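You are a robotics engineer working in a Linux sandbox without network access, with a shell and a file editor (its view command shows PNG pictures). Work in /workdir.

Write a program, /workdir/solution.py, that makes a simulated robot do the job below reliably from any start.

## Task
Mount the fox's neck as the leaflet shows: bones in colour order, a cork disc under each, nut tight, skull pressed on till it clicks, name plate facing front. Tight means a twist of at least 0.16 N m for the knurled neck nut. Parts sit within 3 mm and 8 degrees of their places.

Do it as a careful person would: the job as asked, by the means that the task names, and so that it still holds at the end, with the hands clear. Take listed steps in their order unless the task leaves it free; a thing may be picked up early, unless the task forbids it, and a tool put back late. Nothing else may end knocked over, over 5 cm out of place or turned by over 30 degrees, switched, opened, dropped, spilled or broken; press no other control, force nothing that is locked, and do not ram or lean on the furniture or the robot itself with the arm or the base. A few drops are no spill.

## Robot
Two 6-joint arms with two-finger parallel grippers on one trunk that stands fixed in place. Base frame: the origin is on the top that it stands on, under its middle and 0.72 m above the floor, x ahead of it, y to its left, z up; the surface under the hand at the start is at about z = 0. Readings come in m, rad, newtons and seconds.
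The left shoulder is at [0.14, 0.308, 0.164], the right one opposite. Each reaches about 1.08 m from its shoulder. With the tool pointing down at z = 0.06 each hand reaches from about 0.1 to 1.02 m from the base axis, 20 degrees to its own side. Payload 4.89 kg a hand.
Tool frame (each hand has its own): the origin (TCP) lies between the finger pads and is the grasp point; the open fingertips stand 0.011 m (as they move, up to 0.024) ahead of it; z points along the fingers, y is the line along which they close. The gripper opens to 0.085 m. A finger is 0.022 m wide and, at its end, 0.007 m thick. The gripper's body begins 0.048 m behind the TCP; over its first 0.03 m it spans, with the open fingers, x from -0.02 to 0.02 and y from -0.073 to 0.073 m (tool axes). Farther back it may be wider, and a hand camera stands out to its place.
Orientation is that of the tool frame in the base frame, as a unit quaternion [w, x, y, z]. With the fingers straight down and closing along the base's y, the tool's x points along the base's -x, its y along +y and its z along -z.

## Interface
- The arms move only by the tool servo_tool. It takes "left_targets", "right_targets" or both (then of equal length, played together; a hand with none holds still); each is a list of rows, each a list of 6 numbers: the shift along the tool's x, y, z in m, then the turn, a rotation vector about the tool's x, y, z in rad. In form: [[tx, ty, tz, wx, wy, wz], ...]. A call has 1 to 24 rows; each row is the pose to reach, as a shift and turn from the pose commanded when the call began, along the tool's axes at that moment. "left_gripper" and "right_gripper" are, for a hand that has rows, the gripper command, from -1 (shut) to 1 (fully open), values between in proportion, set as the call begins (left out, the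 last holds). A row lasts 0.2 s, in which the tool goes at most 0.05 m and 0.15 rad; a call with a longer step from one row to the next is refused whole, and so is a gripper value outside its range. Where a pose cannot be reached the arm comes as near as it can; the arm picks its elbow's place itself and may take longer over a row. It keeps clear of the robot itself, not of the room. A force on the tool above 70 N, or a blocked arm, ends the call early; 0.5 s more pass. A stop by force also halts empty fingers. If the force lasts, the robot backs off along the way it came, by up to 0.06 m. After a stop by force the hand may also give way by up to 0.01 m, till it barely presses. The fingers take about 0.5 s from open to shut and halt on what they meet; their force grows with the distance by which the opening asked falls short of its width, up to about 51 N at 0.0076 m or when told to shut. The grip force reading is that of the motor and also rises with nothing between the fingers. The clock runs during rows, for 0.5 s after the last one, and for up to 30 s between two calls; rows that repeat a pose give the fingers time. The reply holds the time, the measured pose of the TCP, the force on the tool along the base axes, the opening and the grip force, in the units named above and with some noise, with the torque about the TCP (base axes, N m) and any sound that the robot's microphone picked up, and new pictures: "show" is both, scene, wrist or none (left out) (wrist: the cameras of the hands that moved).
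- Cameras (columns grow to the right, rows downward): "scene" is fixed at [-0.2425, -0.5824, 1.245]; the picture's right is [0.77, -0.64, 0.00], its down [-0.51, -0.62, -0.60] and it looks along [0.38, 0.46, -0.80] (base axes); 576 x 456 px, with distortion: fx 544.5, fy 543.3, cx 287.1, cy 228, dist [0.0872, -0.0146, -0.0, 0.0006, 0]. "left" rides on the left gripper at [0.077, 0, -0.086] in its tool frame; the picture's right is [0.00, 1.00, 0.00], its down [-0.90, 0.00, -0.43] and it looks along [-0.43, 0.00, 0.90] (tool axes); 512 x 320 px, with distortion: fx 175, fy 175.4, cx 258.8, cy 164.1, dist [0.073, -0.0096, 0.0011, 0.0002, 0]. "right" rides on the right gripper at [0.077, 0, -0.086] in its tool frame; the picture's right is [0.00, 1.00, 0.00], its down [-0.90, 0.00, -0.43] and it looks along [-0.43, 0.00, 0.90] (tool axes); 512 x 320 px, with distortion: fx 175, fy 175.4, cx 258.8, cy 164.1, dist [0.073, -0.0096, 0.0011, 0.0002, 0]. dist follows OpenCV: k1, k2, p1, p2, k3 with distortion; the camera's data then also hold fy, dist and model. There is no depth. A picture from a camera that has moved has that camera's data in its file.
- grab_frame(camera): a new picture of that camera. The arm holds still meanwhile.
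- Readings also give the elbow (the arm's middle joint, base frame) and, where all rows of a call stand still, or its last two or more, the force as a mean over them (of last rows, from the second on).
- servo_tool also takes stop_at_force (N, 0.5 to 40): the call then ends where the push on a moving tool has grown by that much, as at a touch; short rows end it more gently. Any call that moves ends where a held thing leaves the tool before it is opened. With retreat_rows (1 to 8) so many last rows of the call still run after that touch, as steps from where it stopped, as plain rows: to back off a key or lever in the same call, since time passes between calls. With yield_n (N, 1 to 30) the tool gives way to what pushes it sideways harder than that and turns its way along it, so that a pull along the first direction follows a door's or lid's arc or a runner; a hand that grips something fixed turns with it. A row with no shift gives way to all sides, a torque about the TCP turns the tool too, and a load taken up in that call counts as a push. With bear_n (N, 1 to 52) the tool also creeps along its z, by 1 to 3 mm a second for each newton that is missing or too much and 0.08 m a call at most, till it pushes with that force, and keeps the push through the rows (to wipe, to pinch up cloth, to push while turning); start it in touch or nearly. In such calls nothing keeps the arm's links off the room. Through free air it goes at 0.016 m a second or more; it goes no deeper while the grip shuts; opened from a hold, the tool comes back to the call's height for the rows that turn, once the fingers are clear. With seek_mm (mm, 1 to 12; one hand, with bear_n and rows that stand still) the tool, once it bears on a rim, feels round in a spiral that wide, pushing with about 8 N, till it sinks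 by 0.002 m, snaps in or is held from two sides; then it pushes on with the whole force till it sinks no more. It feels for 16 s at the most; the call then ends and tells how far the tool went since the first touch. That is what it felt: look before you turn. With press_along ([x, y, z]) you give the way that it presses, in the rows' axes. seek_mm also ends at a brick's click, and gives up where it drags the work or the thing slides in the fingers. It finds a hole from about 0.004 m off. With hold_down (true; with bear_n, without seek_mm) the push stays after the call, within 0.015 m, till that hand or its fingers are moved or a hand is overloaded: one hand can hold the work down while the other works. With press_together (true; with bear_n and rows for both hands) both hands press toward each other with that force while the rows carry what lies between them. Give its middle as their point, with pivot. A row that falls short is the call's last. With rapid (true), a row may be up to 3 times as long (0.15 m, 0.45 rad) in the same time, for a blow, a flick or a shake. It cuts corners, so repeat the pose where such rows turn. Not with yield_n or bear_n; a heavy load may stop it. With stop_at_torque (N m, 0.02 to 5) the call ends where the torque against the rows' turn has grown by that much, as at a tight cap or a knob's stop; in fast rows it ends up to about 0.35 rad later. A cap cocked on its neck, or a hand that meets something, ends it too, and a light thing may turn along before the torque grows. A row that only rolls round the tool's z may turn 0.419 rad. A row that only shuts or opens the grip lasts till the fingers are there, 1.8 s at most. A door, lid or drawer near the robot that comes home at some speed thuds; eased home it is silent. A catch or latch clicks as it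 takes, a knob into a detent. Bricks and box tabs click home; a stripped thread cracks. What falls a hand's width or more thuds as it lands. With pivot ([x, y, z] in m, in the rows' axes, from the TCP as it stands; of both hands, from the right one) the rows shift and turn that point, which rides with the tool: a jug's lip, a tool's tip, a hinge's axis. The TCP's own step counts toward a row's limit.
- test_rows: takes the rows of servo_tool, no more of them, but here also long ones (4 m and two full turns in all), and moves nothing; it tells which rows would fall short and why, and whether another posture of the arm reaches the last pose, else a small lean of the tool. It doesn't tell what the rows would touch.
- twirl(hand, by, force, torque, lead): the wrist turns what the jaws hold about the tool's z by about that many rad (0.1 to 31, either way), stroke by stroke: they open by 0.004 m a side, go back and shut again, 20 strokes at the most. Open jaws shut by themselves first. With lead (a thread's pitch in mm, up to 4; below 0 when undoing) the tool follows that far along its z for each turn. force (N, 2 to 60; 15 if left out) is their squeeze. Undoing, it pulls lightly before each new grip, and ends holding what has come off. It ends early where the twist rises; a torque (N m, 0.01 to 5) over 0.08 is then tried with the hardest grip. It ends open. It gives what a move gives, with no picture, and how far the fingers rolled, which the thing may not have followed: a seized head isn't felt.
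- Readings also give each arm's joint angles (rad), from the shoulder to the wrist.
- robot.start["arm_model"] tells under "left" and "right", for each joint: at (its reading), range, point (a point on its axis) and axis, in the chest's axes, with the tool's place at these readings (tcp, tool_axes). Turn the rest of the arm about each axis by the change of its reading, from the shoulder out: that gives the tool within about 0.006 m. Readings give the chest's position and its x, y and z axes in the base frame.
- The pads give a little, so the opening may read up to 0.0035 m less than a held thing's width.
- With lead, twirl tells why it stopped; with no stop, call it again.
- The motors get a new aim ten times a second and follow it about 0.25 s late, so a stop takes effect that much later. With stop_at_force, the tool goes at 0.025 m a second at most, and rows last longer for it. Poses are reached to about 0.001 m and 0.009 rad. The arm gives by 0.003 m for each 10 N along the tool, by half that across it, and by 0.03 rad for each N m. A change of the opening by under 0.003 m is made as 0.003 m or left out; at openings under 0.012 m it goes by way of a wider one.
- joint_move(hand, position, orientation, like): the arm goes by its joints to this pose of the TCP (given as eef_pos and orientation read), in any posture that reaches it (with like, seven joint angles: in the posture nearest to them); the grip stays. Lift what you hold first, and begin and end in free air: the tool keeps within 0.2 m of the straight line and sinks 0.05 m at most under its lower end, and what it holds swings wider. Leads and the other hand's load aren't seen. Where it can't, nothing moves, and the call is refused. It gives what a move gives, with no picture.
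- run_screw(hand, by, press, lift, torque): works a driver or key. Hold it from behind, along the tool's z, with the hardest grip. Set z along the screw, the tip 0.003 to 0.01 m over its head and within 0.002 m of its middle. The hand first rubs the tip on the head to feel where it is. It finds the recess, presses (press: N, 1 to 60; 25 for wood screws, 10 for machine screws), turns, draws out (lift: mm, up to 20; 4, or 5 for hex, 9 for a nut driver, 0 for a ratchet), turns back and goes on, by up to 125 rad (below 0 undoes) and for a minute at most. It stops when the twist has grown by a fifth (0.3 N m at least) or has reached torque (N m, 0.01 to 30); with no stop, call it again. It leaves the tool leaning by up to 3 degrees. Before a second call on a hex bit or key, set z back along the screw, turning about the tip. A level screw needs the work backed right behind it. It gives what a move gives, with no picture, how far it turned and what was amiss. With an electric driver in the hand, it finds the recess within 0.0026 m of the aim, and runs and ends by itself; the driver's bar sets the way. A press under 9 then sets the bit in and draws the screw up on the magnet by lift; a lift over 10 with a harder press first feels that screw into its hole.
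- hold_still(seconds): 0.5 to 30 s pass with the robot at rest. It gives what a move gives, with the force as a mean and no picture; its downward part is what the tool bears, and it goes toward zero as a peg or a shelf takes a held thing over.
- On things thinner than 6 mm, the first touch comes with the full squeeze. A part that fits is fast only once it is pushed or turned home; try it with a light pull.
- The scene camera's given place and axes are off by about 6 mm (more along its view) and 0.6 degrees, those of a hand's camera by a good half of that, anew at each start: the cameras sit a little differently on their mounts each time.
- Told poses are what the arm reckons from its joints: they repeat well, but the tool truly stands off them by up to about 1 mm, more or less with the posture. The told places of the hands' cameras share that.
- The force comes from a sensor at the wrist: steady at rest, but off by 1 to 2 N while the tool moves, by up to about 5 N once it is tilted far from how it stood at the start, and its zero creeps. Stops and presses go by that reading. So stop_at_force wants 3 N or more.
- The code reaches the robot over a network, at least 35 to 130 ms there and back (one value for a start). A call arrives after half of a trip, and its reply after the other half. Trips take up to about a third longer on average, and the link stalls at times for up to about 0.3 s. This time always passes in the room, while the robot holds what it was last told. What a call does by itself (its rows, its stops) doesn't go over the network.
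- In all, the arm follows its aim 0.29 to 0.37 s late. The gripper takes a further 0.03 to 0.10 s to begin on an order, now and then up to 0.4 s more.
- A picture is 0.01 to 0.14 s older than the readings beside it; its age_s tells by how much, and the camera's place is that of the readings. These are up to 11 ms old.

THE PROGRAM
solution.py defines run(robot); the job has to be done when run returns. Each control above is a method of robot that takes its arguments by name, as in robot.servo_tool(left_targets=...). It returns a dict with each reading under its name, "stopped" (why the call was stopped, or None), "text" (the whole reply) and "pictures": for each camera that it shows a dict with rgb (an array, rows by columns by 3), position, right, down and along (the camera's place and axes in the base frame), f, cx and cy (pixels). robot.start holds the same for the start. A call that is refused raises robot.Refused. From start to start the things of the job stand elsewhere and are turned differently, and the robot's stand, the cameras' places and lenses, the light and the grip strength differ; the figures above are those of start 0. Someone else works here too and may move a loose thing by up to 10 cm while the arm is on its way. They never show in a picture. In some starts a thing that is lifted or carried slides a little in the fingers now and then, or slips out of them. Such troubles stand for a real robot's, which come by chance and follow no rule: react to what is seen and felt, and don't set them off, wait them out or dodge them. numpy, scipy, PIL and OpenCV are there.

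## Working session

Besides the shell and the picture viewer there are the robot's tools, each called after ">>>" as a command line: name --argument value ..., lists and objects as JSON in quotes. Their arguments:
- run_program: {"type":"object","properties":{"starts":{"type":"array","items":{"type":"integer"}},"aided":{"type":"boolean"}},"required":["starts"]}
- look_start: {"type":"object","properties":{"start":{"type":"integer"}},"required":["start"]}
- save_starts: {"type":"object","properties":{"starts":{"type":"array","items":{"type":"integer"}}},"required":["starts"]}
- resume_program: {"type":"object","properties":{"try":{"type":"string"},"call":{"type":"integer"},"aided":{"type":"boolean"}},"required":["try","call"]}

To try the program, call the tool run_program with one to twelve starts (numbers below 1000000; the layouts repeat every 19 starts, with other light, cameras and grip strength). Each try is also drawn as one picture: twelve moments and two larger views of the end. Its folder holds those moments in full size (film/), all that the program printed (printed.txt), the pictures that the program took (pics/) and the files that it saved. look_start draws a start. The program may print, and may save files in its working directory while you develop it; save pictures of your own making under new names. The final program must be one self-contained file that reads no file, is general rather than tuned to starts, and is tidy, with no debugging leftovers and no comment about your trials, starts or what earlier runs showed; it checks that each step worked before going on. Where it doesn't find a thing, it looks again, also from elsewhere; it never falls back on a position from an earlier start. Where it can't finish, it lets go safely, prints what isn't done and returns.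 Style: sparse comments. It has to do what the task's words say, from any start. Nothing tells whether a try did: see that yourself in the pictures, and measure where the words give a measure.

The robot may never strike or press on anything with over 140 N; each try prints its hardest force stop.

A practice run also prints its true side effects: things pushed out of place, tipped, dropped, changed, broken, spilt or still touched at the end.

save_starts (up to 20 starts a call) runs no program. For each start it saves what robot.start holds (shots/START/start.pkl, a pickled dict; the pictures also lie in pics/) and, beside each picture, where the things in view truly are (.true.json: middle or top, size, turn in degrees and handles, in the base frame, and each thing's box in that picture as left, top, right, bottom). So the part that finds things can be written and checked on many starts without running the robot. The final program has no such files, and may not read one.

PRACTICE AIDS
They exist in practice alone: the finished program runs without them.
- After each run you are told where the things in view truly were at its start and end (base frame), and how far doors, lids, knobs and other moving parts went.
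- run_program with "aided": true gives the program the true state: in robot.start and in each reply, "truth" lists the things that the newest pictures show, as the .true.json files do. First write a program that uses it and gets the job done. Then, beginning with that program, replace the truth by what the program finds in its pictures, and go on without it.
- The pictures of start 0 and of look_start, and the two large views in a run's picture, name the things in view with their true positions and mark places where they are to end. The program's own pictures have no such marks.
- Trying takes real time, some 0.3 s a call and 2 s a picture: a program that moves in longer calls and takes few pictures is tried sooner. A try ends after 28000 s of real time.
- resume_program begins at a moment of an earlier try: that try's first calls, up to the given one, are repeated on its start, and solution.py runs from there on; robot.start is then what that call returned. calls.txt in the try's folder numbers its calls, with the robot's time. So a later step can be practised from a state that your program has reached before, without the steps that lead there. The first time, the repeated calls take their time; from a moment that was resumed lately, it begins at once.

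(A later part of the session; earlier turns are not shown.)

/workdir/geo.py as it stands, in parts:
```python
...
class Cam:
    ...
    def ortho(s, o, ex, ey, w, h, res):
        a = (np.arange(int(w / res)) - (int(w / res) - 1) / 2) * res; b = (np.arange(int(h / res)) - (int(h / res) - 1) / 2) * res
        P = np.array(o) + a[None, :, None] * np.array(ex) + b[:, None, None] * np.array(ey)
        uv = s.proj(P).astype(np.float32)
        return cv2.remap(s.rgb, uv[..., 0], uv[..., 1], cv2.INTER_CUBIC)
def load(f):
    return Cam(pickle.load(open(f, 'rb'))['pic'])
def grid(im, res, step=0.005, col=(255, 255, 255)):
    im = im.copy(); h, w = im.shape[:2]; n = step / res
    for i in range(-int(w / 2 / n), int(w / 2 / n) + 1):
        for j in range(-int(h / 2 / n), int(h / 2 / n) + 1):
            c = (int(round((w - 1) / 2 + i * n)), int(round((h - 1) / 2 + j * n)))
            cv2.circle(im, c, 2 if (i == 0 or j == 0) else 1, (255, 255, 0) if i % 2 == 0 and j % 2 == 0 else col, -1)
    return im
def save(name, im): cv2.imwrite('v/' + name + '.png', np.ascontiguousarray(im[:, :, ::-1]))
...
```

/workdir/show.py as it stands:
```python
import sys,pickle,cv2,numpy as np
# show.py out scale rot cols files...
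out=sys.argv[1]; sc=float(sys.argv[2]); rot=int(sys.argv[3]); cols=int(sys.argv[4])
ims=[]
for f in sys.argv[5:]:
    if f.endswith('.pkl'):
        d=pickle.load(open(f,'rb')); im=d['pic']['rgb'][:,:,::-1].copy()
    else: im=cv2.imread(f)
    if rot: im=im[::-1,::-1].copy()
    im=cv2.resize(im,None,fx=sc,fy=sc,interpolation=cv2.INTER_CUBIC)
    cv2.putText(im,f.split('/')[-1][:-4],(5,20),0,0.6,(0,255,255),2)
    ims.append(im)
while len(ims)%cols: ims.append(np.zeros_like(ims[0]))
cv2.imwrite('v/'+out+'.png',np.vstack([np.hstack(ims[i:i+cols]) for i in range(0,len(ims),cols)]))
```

View /workdir/v/a.png

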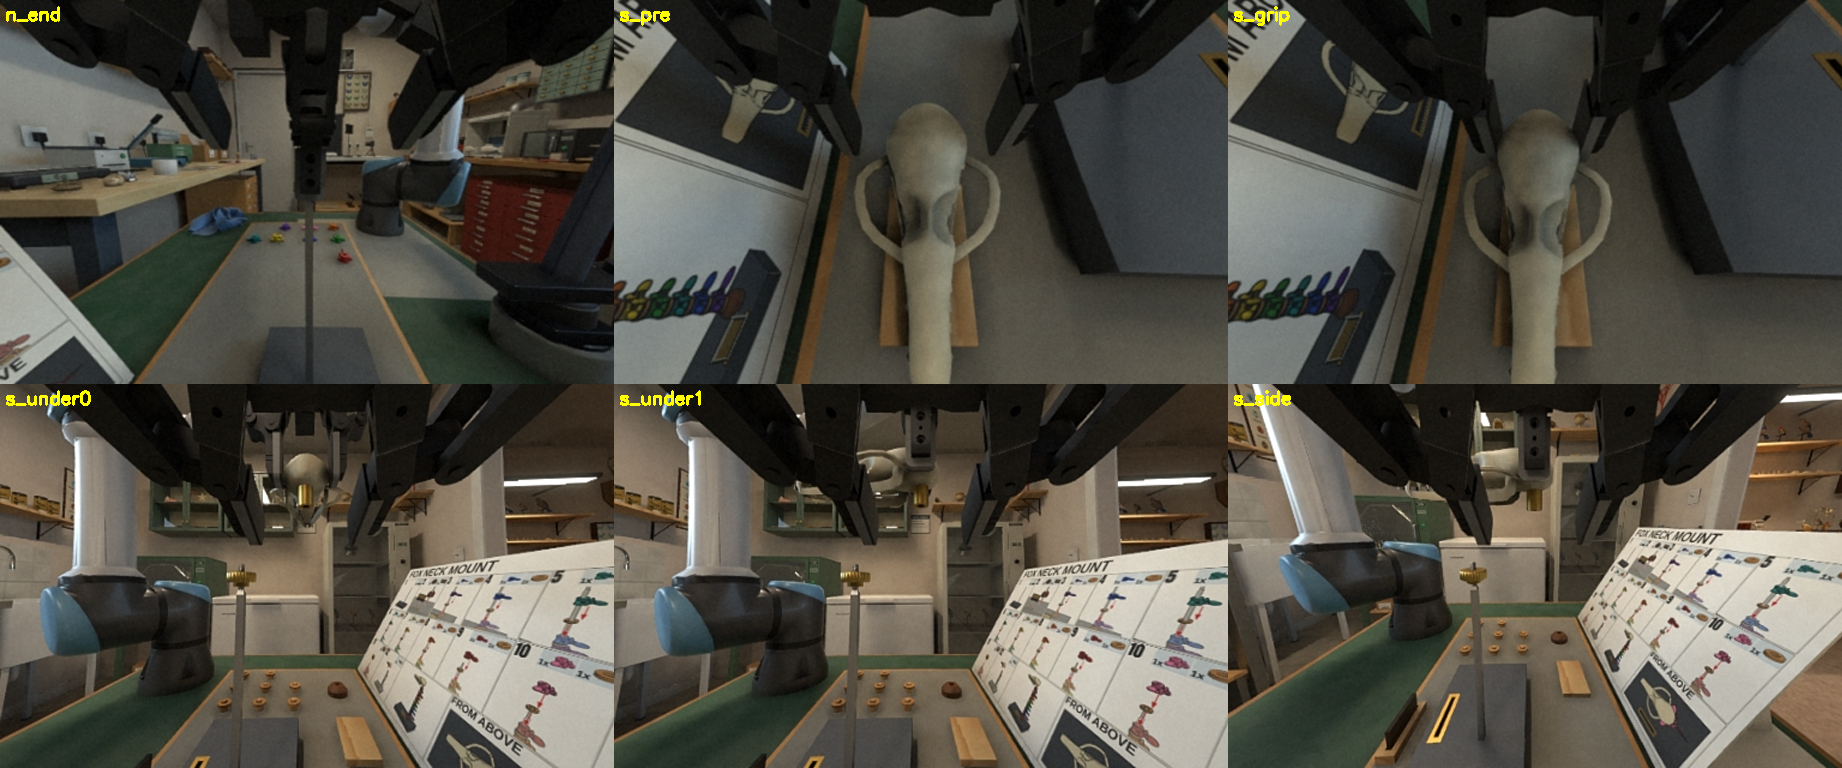

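```bash
cd /workdir && ls runs runs/*008* ; cat runs/*008*/printed.txt 2>/dev/null | cut -c1-330 | head -80; find runs -name printed.txt
```

```text
runs:
002_start0
003_start0
004_start0
005_start0
006_start0
007_start8
008_start8

runs/008_start8:
calls.txt
film
film.png
n_done.pkl
n_end.pkl
n_grip.pkl
n_obs.pkl
n_over.pkl
n_touch.pkl
n_tw0.pkl
n_tw1.pkl
n_tw2.pkl
n_tw3.pkl
pics
printed.txt
push.pkl
s_above.pkl
s_grip.pkl
s_pre.pkl
s_side.pkl
s_under0.pkl
s_under1.pkl
solution.py
x2.pkl
x3.pkl
   6.0 r at [0.4403 0.0001 0.0361] e [ 0.3  0.1 -0.4] [0. 0. 0.] F [-0.4, 0.8, -0.3] T [-0.12, -0.07, 0.0] w 0.04 0.1 []
   7.6 r grip 0.0210 [0.4403 0.0002 0.0361] e [ 0.3  0.2 -0.4] [0. 0. 0.] F [-0.1, 0.8, -0.2] T [-0.09, -0.03, -0.01] w 0.026 18.5 []
   truth knurled neck nut [0.44, 0.001, 0.016] -90.0 0 [0.009, 0.022]
  12.3 r over [0.2999 0.0803 0.2845] e [-0.1  0.3 -0.5] [0. 0. 0.] F [0.0, -0.7, -1.3] T [0.1, 0.0, -0.01] w 0.026 18.6 []
  22.5 r STOP touch [0.3003 0.0796 0.2523] e [ 0.3 -0.4  0. ] [0. 0. 0.] F [-0.3, -0.8, 0.6] T [-0.02, -0.02, -0.01] w 0.026 19.3 ["stopped in row 14 (right hand): the force on the tool changed by as much as was asked; the commanded pose now lies on the row's line, as far along as the tool got"]
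  52.2 r twirl yaw 0.01 [0.3001 0.0796 0.2507] e [0. 0. 0.] [0. 0. 0.] F [0.7, 0.6, 0.1] T [-0.08, 0.1, 0.0] w 0.0389 0.1 ['fingers rolled: 6.283', 'strokes: 4']
   truth slate plinth [0.29, 0.11, 0.126] -90.0 0 [0.009, 0.242]
  80.9 r twirl yaw 0.01 [0.3    0.0794 0.2495] e [0. 0. 0.] [0. 0. 0.] F [-0.3, 0.4, -0.3] T [-0.07, -0.04, -0.02] w 0.0389 0.1 ['fingers rolled: 6.283', 'strokes: 4']
   truth slate plinth [0.29, 0.11, 0.126] -90.0 0 [0.009, 0.242]
 110.1 r twirl yaw 0.01 [0.3003 0.0796 0.2484] e [0. 0. 0.] [0. 0. 0.] F [0.0, 0.4, -0.5] T [-0.07, 0.0, -0.01] w 0.0389 0.0 ['fingers rolled: 6.283', 'strokes: 4']
   truth slate plinth [0.29, 0.11, 0.126] -90.0 0 [0.009, 0.242]
 141.3 r twirl yaw 0.02 [0.3    0.0797 0.2469] e [0. 0. 0.] [0. 0. 0.] F [0.1, -0.1, 0.2] T [-0.03, 0.03, -0.02] w 0.0384 0.0 ['fingers rolled: 6.283', 'strokes: 4']
   truth slate plinth [0.29, 0.11, 0.126] -90.0 0 [0.009, 0.242]
 143.2 r grip 0.0500 [0.3    0.0797 0.2469] e [0. 0. 0.] [0. 0. 0.] F [-0.2, 0.1, 0.2] T [-0.05, -0.01, -0.02] w 0.0504 0.1 []
 163.4 l at [0.431  0.1448 0.053 ] e [ 1.  -0.2  1. ] [-1. -4. -1.] F [0.1, -0.1, 0.4] T [0.01, 0.0, 0.0] w 0.0703 0.1 []
 165.2 l grip 0.0000 [0.4309 0.1448 0.0532] e [ 0.9 -0.2  1.2] [-1. -4. -1.] F [0.4, 0.1, 0.3] T [-0.02, 0.03, -0.01] w 0.042 45.9 []
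   truth vixen skull [0.432, 0.191, 0.035] -92.0 1 [0.012, 0.058]
 167.9 l up [0.4295 0.1455 0.331 ] e [-0.5  0.5  1. ] [-1. -4. -1.] F [-0.2, -0.4, -0.8] T [0.02, -0.04, -0.01] w 0.042 46.1 []
   truth vixen skull [0.432, 0.191, 0.035] -92.0 1 [0.012, 0.058]
 189.5 l STOP back [0.4304 0.1456 0.0531] e [0.4 0.6 0. ] [ 3. -3.  2.] F [-0.4, -0.1, 0.1] T [0.03, -0.06, 0.01] w 0.042 45.5 ["stopped in row 5 (left hand): the force on the tool changed by as much as was asked; the commanded pose now lies on the row's line, as far along as the tool got"]
 191.1 l grip 0.0700 [0.4304 0.1456 0.053 ] e [ 0.4  0.6 -0.1] [ 4. -1.  2.] F [-0.2, -0.2, 0.2] T [0.02, -0.04, 0.0] w 0.0703 0.0 []
 208.5 r push plinth [0.3009 0.0156 0.0451] e [ 0.9 -4.4  0.1] [-8.  0. -6.] F [0.7, -16.9, 2.4] T [-0.17, -0.01, -0.12] w 0.0 37.0 []
   truth slate plinth [0.289, 0.128, 0.126] -89.0 0 [0.009, 0.242]
   truth case plinth [0.174, 0.0, -0.311] -90.0 0 [-0.404, -0.218]
runs/008_start8/printed.txt
runs/007_start8/printed.txt
runs/002_start0/printed.txt
runs/003_start0/printed.txt
runs/006_start0/printed.txt
runs/004_start0/printed.txt
runs/005_start0/printed.txt
```

```bash
cd /workdir && cat > t.py <<'E'
from geo import *
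d='runs/008_start8/'
ims=[]
for n in ['s_under0','s_under1','s_side']:
    c=load(d+n+'.pkl'); D=pickle.load(open(d+n+'.pkl','rb')); print(n,c.p,D['last']['left_eef_pos'],D['last']['left_orientation'])
    im=c.ortho([0.36,0.055,0.305],[1,0,0],[0,0,-1],0.1,0.1,0.0002)
    ims.append(grid(im,0.0002))
ims2=[]
for n in ['n_obs','n_touch','n_end']:
    c=load(d+n+'.pkl')
    im=c.ortho([0.30,0.08,0.235],[1,0,0],[0,0,-1],0.1,0.1,0.0002)
    ims2.append(grid(im,0.0002))
ims3=[]
for n in ['s_under0','s_side','x3']:
    c=load(d+n+'.pkl')
    im=c.ortho([0.30,0.08,0.225],[1,0,0],[0,0,-1],0.05,0.05,0.0001)
    ims3.append(grid(im,0.0001))
save('a',np.vstack([np.hstack(ims),np.hstack(ims3)]))
E
python t.py; cat shots/0/pics/*scene.true.json | head -60; ls shots/0 shots/0/pics
```

```text
s_under0 [ 0.3595 -0.1194  0.2211] [0.3603, 0.0604, 0.3309] [0.003, 0.707, 0.707, 0.001]
s_under1 [ 0.3595 -0.1195  0.2211] [0.3603, 0.0604, 0.3309] [0.003, 0.707, 0.707, 0.001]
s_side [ 0.3587 -0.1297  0.2795] [0.3602, 0.06, 0.3314] [0.003, 0.001, 1.0, 0.0]
{"time_s": 0.0, "things": [{"name": "slate plinth", "centre": [0.29, 0.11, 0.126], "size": [0.2, 0.12, 0.233], "yaw": -90.0, "tilt": 0, "foot_top_z": [0.009, 0.242], "box": [245, 193, 296, 278]}, {"name": "wooden collar", "centre": [0.363, 0.394, 0.018], "size": [0.04, 0.038, 0.018], "yaw": -58.0, "tilt": 0, "foot_top_z": [0.009, 0.027], "box": [238, 166, 251, 178]}, {"name": "cork disc", "centre": [0.22, 0.275, 0.02], "size": [0.024, 0.024, 0.004], "yaw": -90.0, "tilt": 0, "foot_top_z": [0.018, 0.022], "box": [225, 214, 233, 221]}, {"name": "purple neck bone", "centre": [0.367, -0.401, 0.018], "size": [0.066, 0.038, 0.017], "yaw": -90.0, "tilt": 0, "foot_top_z": [0.009, 0.026], "box": [431, 347, 456, 370]}, {"name": "cork disc", "centre": [0.22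, 0.335, 0.02], "size": [0.024, 0.024, 0.004], "yaw": -90.0, "tilt": 0, "foot_top_z": [0.018, 0.022], "box": [215, 202, 221, 209]}, {"name": "blue neck bone", "centre": [0.291, -0.308, 0.018], "size": [0.057, 0.042, 0.017], "yaw": -90.0, "tilt": 0, "foot_top_z": [0.009, 0.026], "box": [381, 338, 403, 359]}, {"name": "teal neck bone", "centre": [0.443, -0.305, 0.018], "size": [0.051, 0.044, 0.017], "yaw": -90.0, "tilt": 0, "foot_top_z": [0.009, 0.026], "box": [424, 304, 443, 321]}, {"name": "cork disc", "centre": [0.28, 0.275, 0.02], "size": [0.024, 0.024, 0.004], "yaw": -90.0, "tilt": 0, "foot_top_z": [0.018, 0.022], "box": [242, 204, 250, 210]}, {"name": "green neck bone", "centre": [0.215, -0.303, 0.018], "size": [0.047, 0.044, 0.017], "yaw": -90.0, "tilt": 0, "foot_top_z": [0.009, 0.026], "box": [358, 357, 377, 375]}, {"name": "cork disc", "centre": [0.28, 0.335, 0.02], "size": [0.024, 0.024, 0.004], "yaw": -90.0, "tilt": 0, "foot_top_z": [0.018, 0.022], "box": [230, 192, 238, 198]}, {"name": "yellow neck bone", "centre": [0.367, -0.302, 0.018], "size": [0.045, 0.042, 0.017], "yaw": -90.0, "tilt": 0, "foot_top_z": [0.009, 0.026], "box": [403, 321, 420, 337]}, {"name": "cork disc", "centre": [0.28, 0.395, 0.02], "size": [0.024, 0.024, 0.004], "yaw": -90.0, "tilt": 0, "foot_top_z": [0.018, 0.022], "box": [220, 180, 226, 187]}, {"name": "orange neck bone", "centre": [0.215, -0.389, 0.018], "size": [0.043, 0.04, 0.017], "yaw": -90.0, "tilt": 0, "foot_top_z": [0.009, 0.026], "box": [386, 385, 404, 404]}, {"name": "cork disc", "centre": [0.34, 0.275, 0.02], "size": [0.024, 0.024, 0.004], "yaw": -90.0, "tilt": 0, "foot_top_z": [0.018, 0.022], "box": [258, 194, 266, 201]}, {"name": "red neck bone", "centre": [0.215, -0.206, 0.018], "size": [0.052, 0.036, 0.017], "yaw": -90.0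, "tilt": 0, "foot_top_z": [0.009, 0.026], "box": [335, 328, 348, 345]}, {"name": "cork disc", "centre": [0.34, 0.335, 0.02], "size": [0.024, 0.024, 0.004], "yaw": -90.0, "tilt": 0, "foot_top_z": [0.018, 0.022], "box": [246, 182, 254, 189]}]}shots/0:
pics
start.pkl

shots/0/pics:
000_left.json
000_left.png
000_left.true.json
000_right.json
000_right.png
000_right.true.json
000_scene.json
000_scene.png
000_scene.true.json
```

View /workdir/v/a.png

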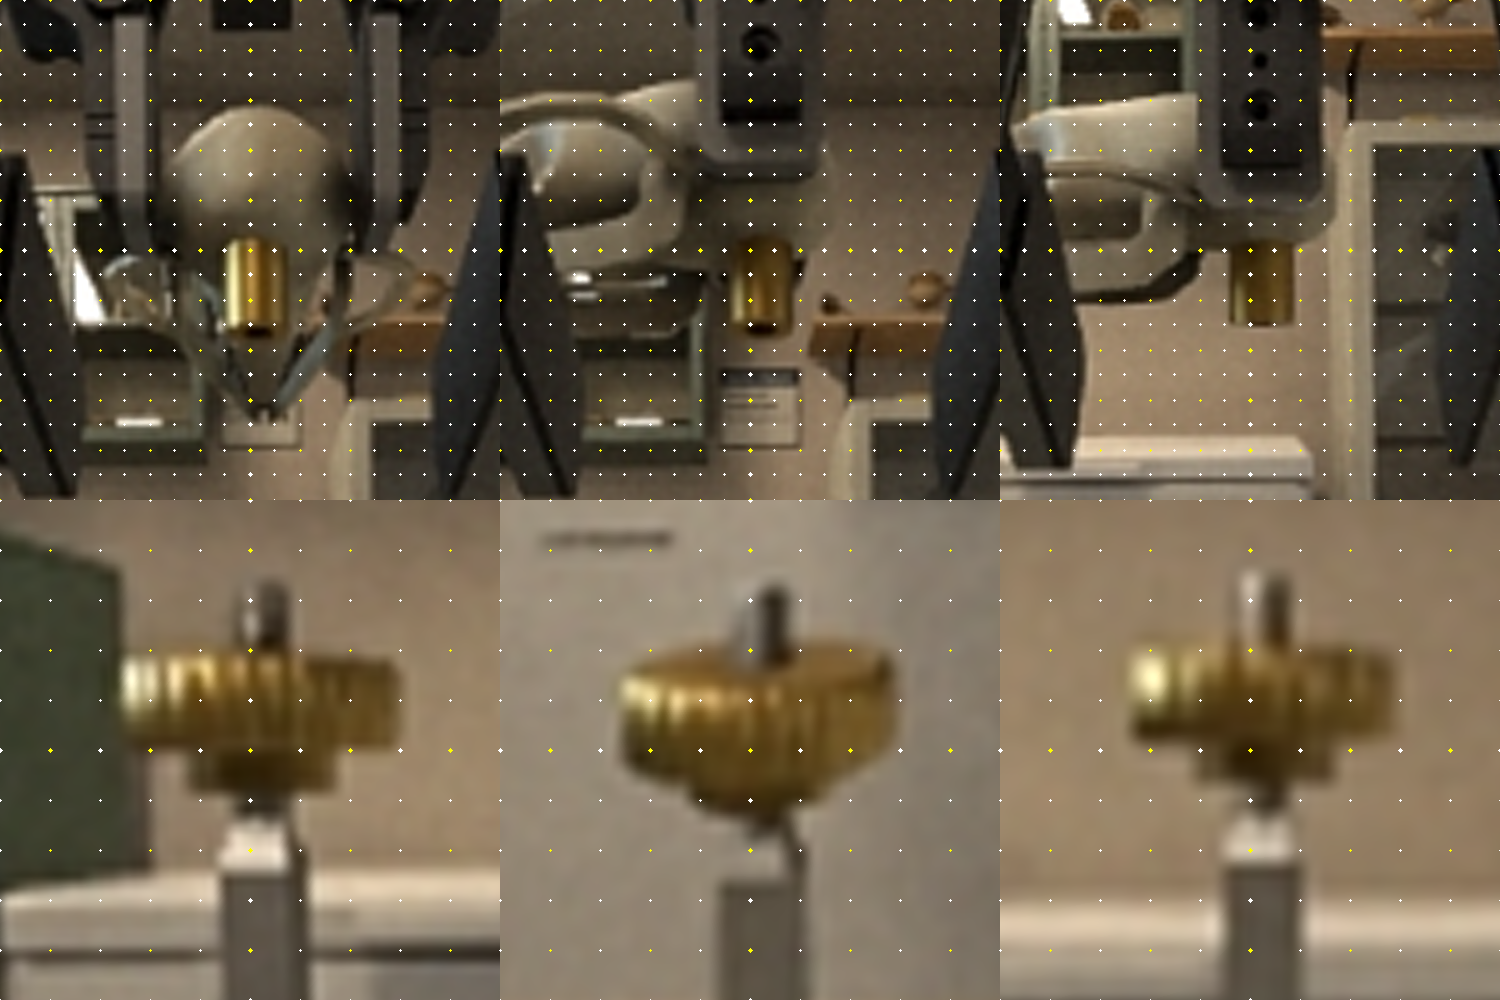

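```bash
cd /workdir && ls v runs/00[2-7]*/ | head -150
```

```text
runs/002_start0/:
bones_low.pkl
bones_top.pkl
calls.txt
collar.pkl
discs.pkl
film
film.png
leaf.pkl
leaf0.pkl
leaf1.pkl
leaf2.pkl
leaf3.pkl
leaf4.pkl
leaf5.pkl
nut.pkl
pics
plate.pkl
printed.txt
red.pkl
rod.pkl
rod2.pkl
skull.pkl
solution.py
thing.pkl

runs/003_start0/:
calls.txt
film
film.png
g_back.pkl
g_front.pkl
g_side.pkl
g_side2.pkl
pics
printed.txt
rodside0.pkl
rodside1.pkl
rodside2.pkl
rodside3.pkl
rodtop0.pkl
rodtop1.pkl
rodtop2.pkl
solution.py
top_blue.pkl
top_green.pkl
top_orange.pkl
top_pink.pkl
top_purple.pkl
top_red.pkl
top_teal.pkl
top_yellow.pkl

runs/004_start0/:
calls.txt
collar_grip.pkl
collar_in.pkl
collar_over.pkl
collar_rel.pkl
disc_grip.pkl
disc_in.pkl
disc_over.pkl
disc_rel.pkl
film
film.png
p0.pkl
p_grip.pkl
p_in.pkl
p_over.pkl
p_over_l.pkl
p_pre.pkl
p_rel.pkl
pics
printed.txt
solution.py
stack.pkl

runs/005_start0/:
calls.txt
film
film.png
pics
printed.txt
solution.py

runs/006_start0/:
c_240.pkl
c_above.pkl
c_grip.pkl
c_out.pkl
c_over.pkl
c_rel.pkl
c_seat.pkl
c_up.pkl
calls.txt
d_150.pkl
d_240.pkl
d_above.pkl
d_grip.pkl
d_out.pkl
d_over.pkl
d_rel.pkl
d_seat.pkl
d_up.pkl
film
film.png
p_above.pkl
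p_grip.pkl
p_out.pkl
p_over.pkl
p_rel.pkl
p_seat.pkl
p_up.pkl
pics
printed.txt
solution.py

runs/007_start8/:
calls.txt
film
film.png
n_grip.pkl
n_obs.pkl
n_over.pkl
n_touch.pkl
n_tw0.pkl
n_tw1.pkl
n_tw2.pkl
n_tw3.pkl
nut_top.pkl
pics
printed.txt
skull_back.pkl
skull_top0.pkl
skull_top1.pkl
solution.py
x0.pkl
x1.pkl

v:
a.png
b.png
leaf.png
leafs.png
scenes0.png
scenes1.png
scenes2.png
scenes3.png
```

View /workdir/v/leafs.png

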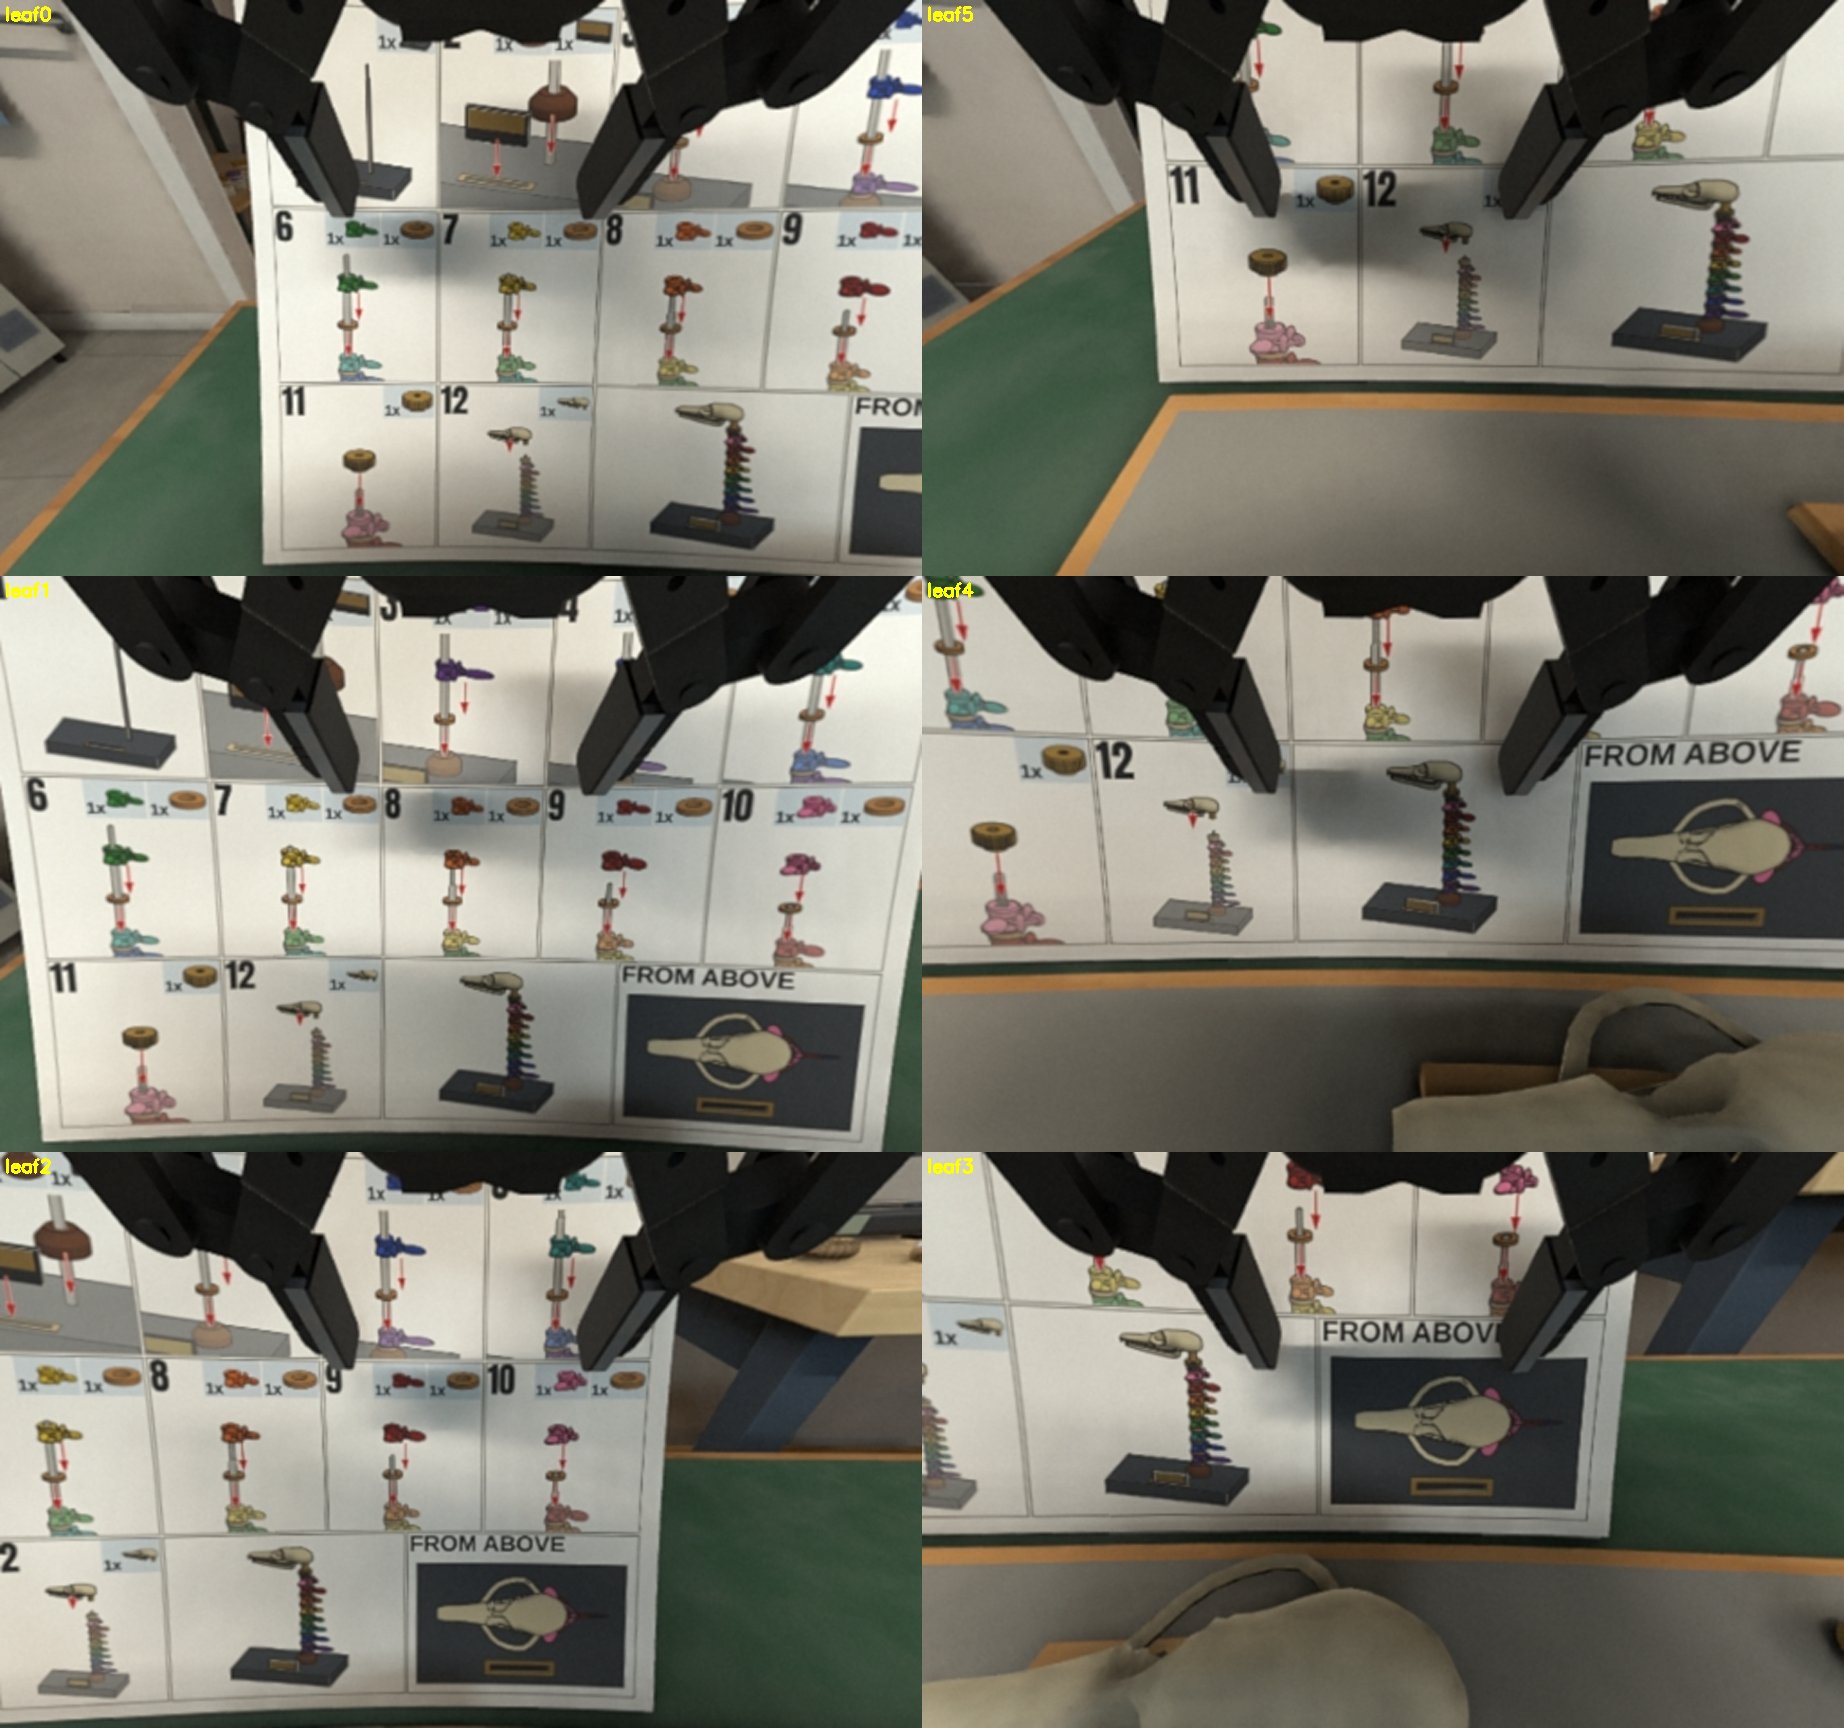

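```bash
cd /workdir && cat > t.py <<'E'
from geo import *
d='runs/003_start0/'
P=dict(purple=(0.367,-0.401),blue=(0.291,-0.308),teal=(0.443,-0.305),green=(0.215,-0.303),yellow=(0.367,-0.302),orange=(0.215,-0.389),red=(0.215,-0.206),pink=(0.291,-0.386))
ims=[]
for n,p in P.items():
    c=load(d+'top_'+n+'.pkl'); print(n,c.p)
    im=c.ortho([p[0],p[1],0.02],[1,0,0],[0,-1,0],0.08,0.08,0.0002)
    ims.append(im)
save('a',np.vstack([np.hstack(ims[:4]),np.hstack(ims[4:])]))
E
python t.py; python show.py b 1.8 1 2 runs/006_start0/p_grip.pkl runs/006_start0/p_over.pkl runs/006_start0/d_over.pkl runs/006_start0/c_over.pkl runs/002_start0/bones_low.pkl runs/002_start0/red.pkl
```

```text
purple [ 0.3479 -0.4011  0.0995]
blue [ 0.1975 -0.2274  0.1001]
teal [ 0.4234 -0.3038  0.0989]
green [ 0.1958 -0.2266  0.1   ]
yellow [ 0.3481 -0.3012  0.0997]
orange [ 0.1959 -0.2263  0.1001]
red [ 0.1966 -0.2062  0.1008]
pink [ 0.196  -0.2263  0.1001]
```

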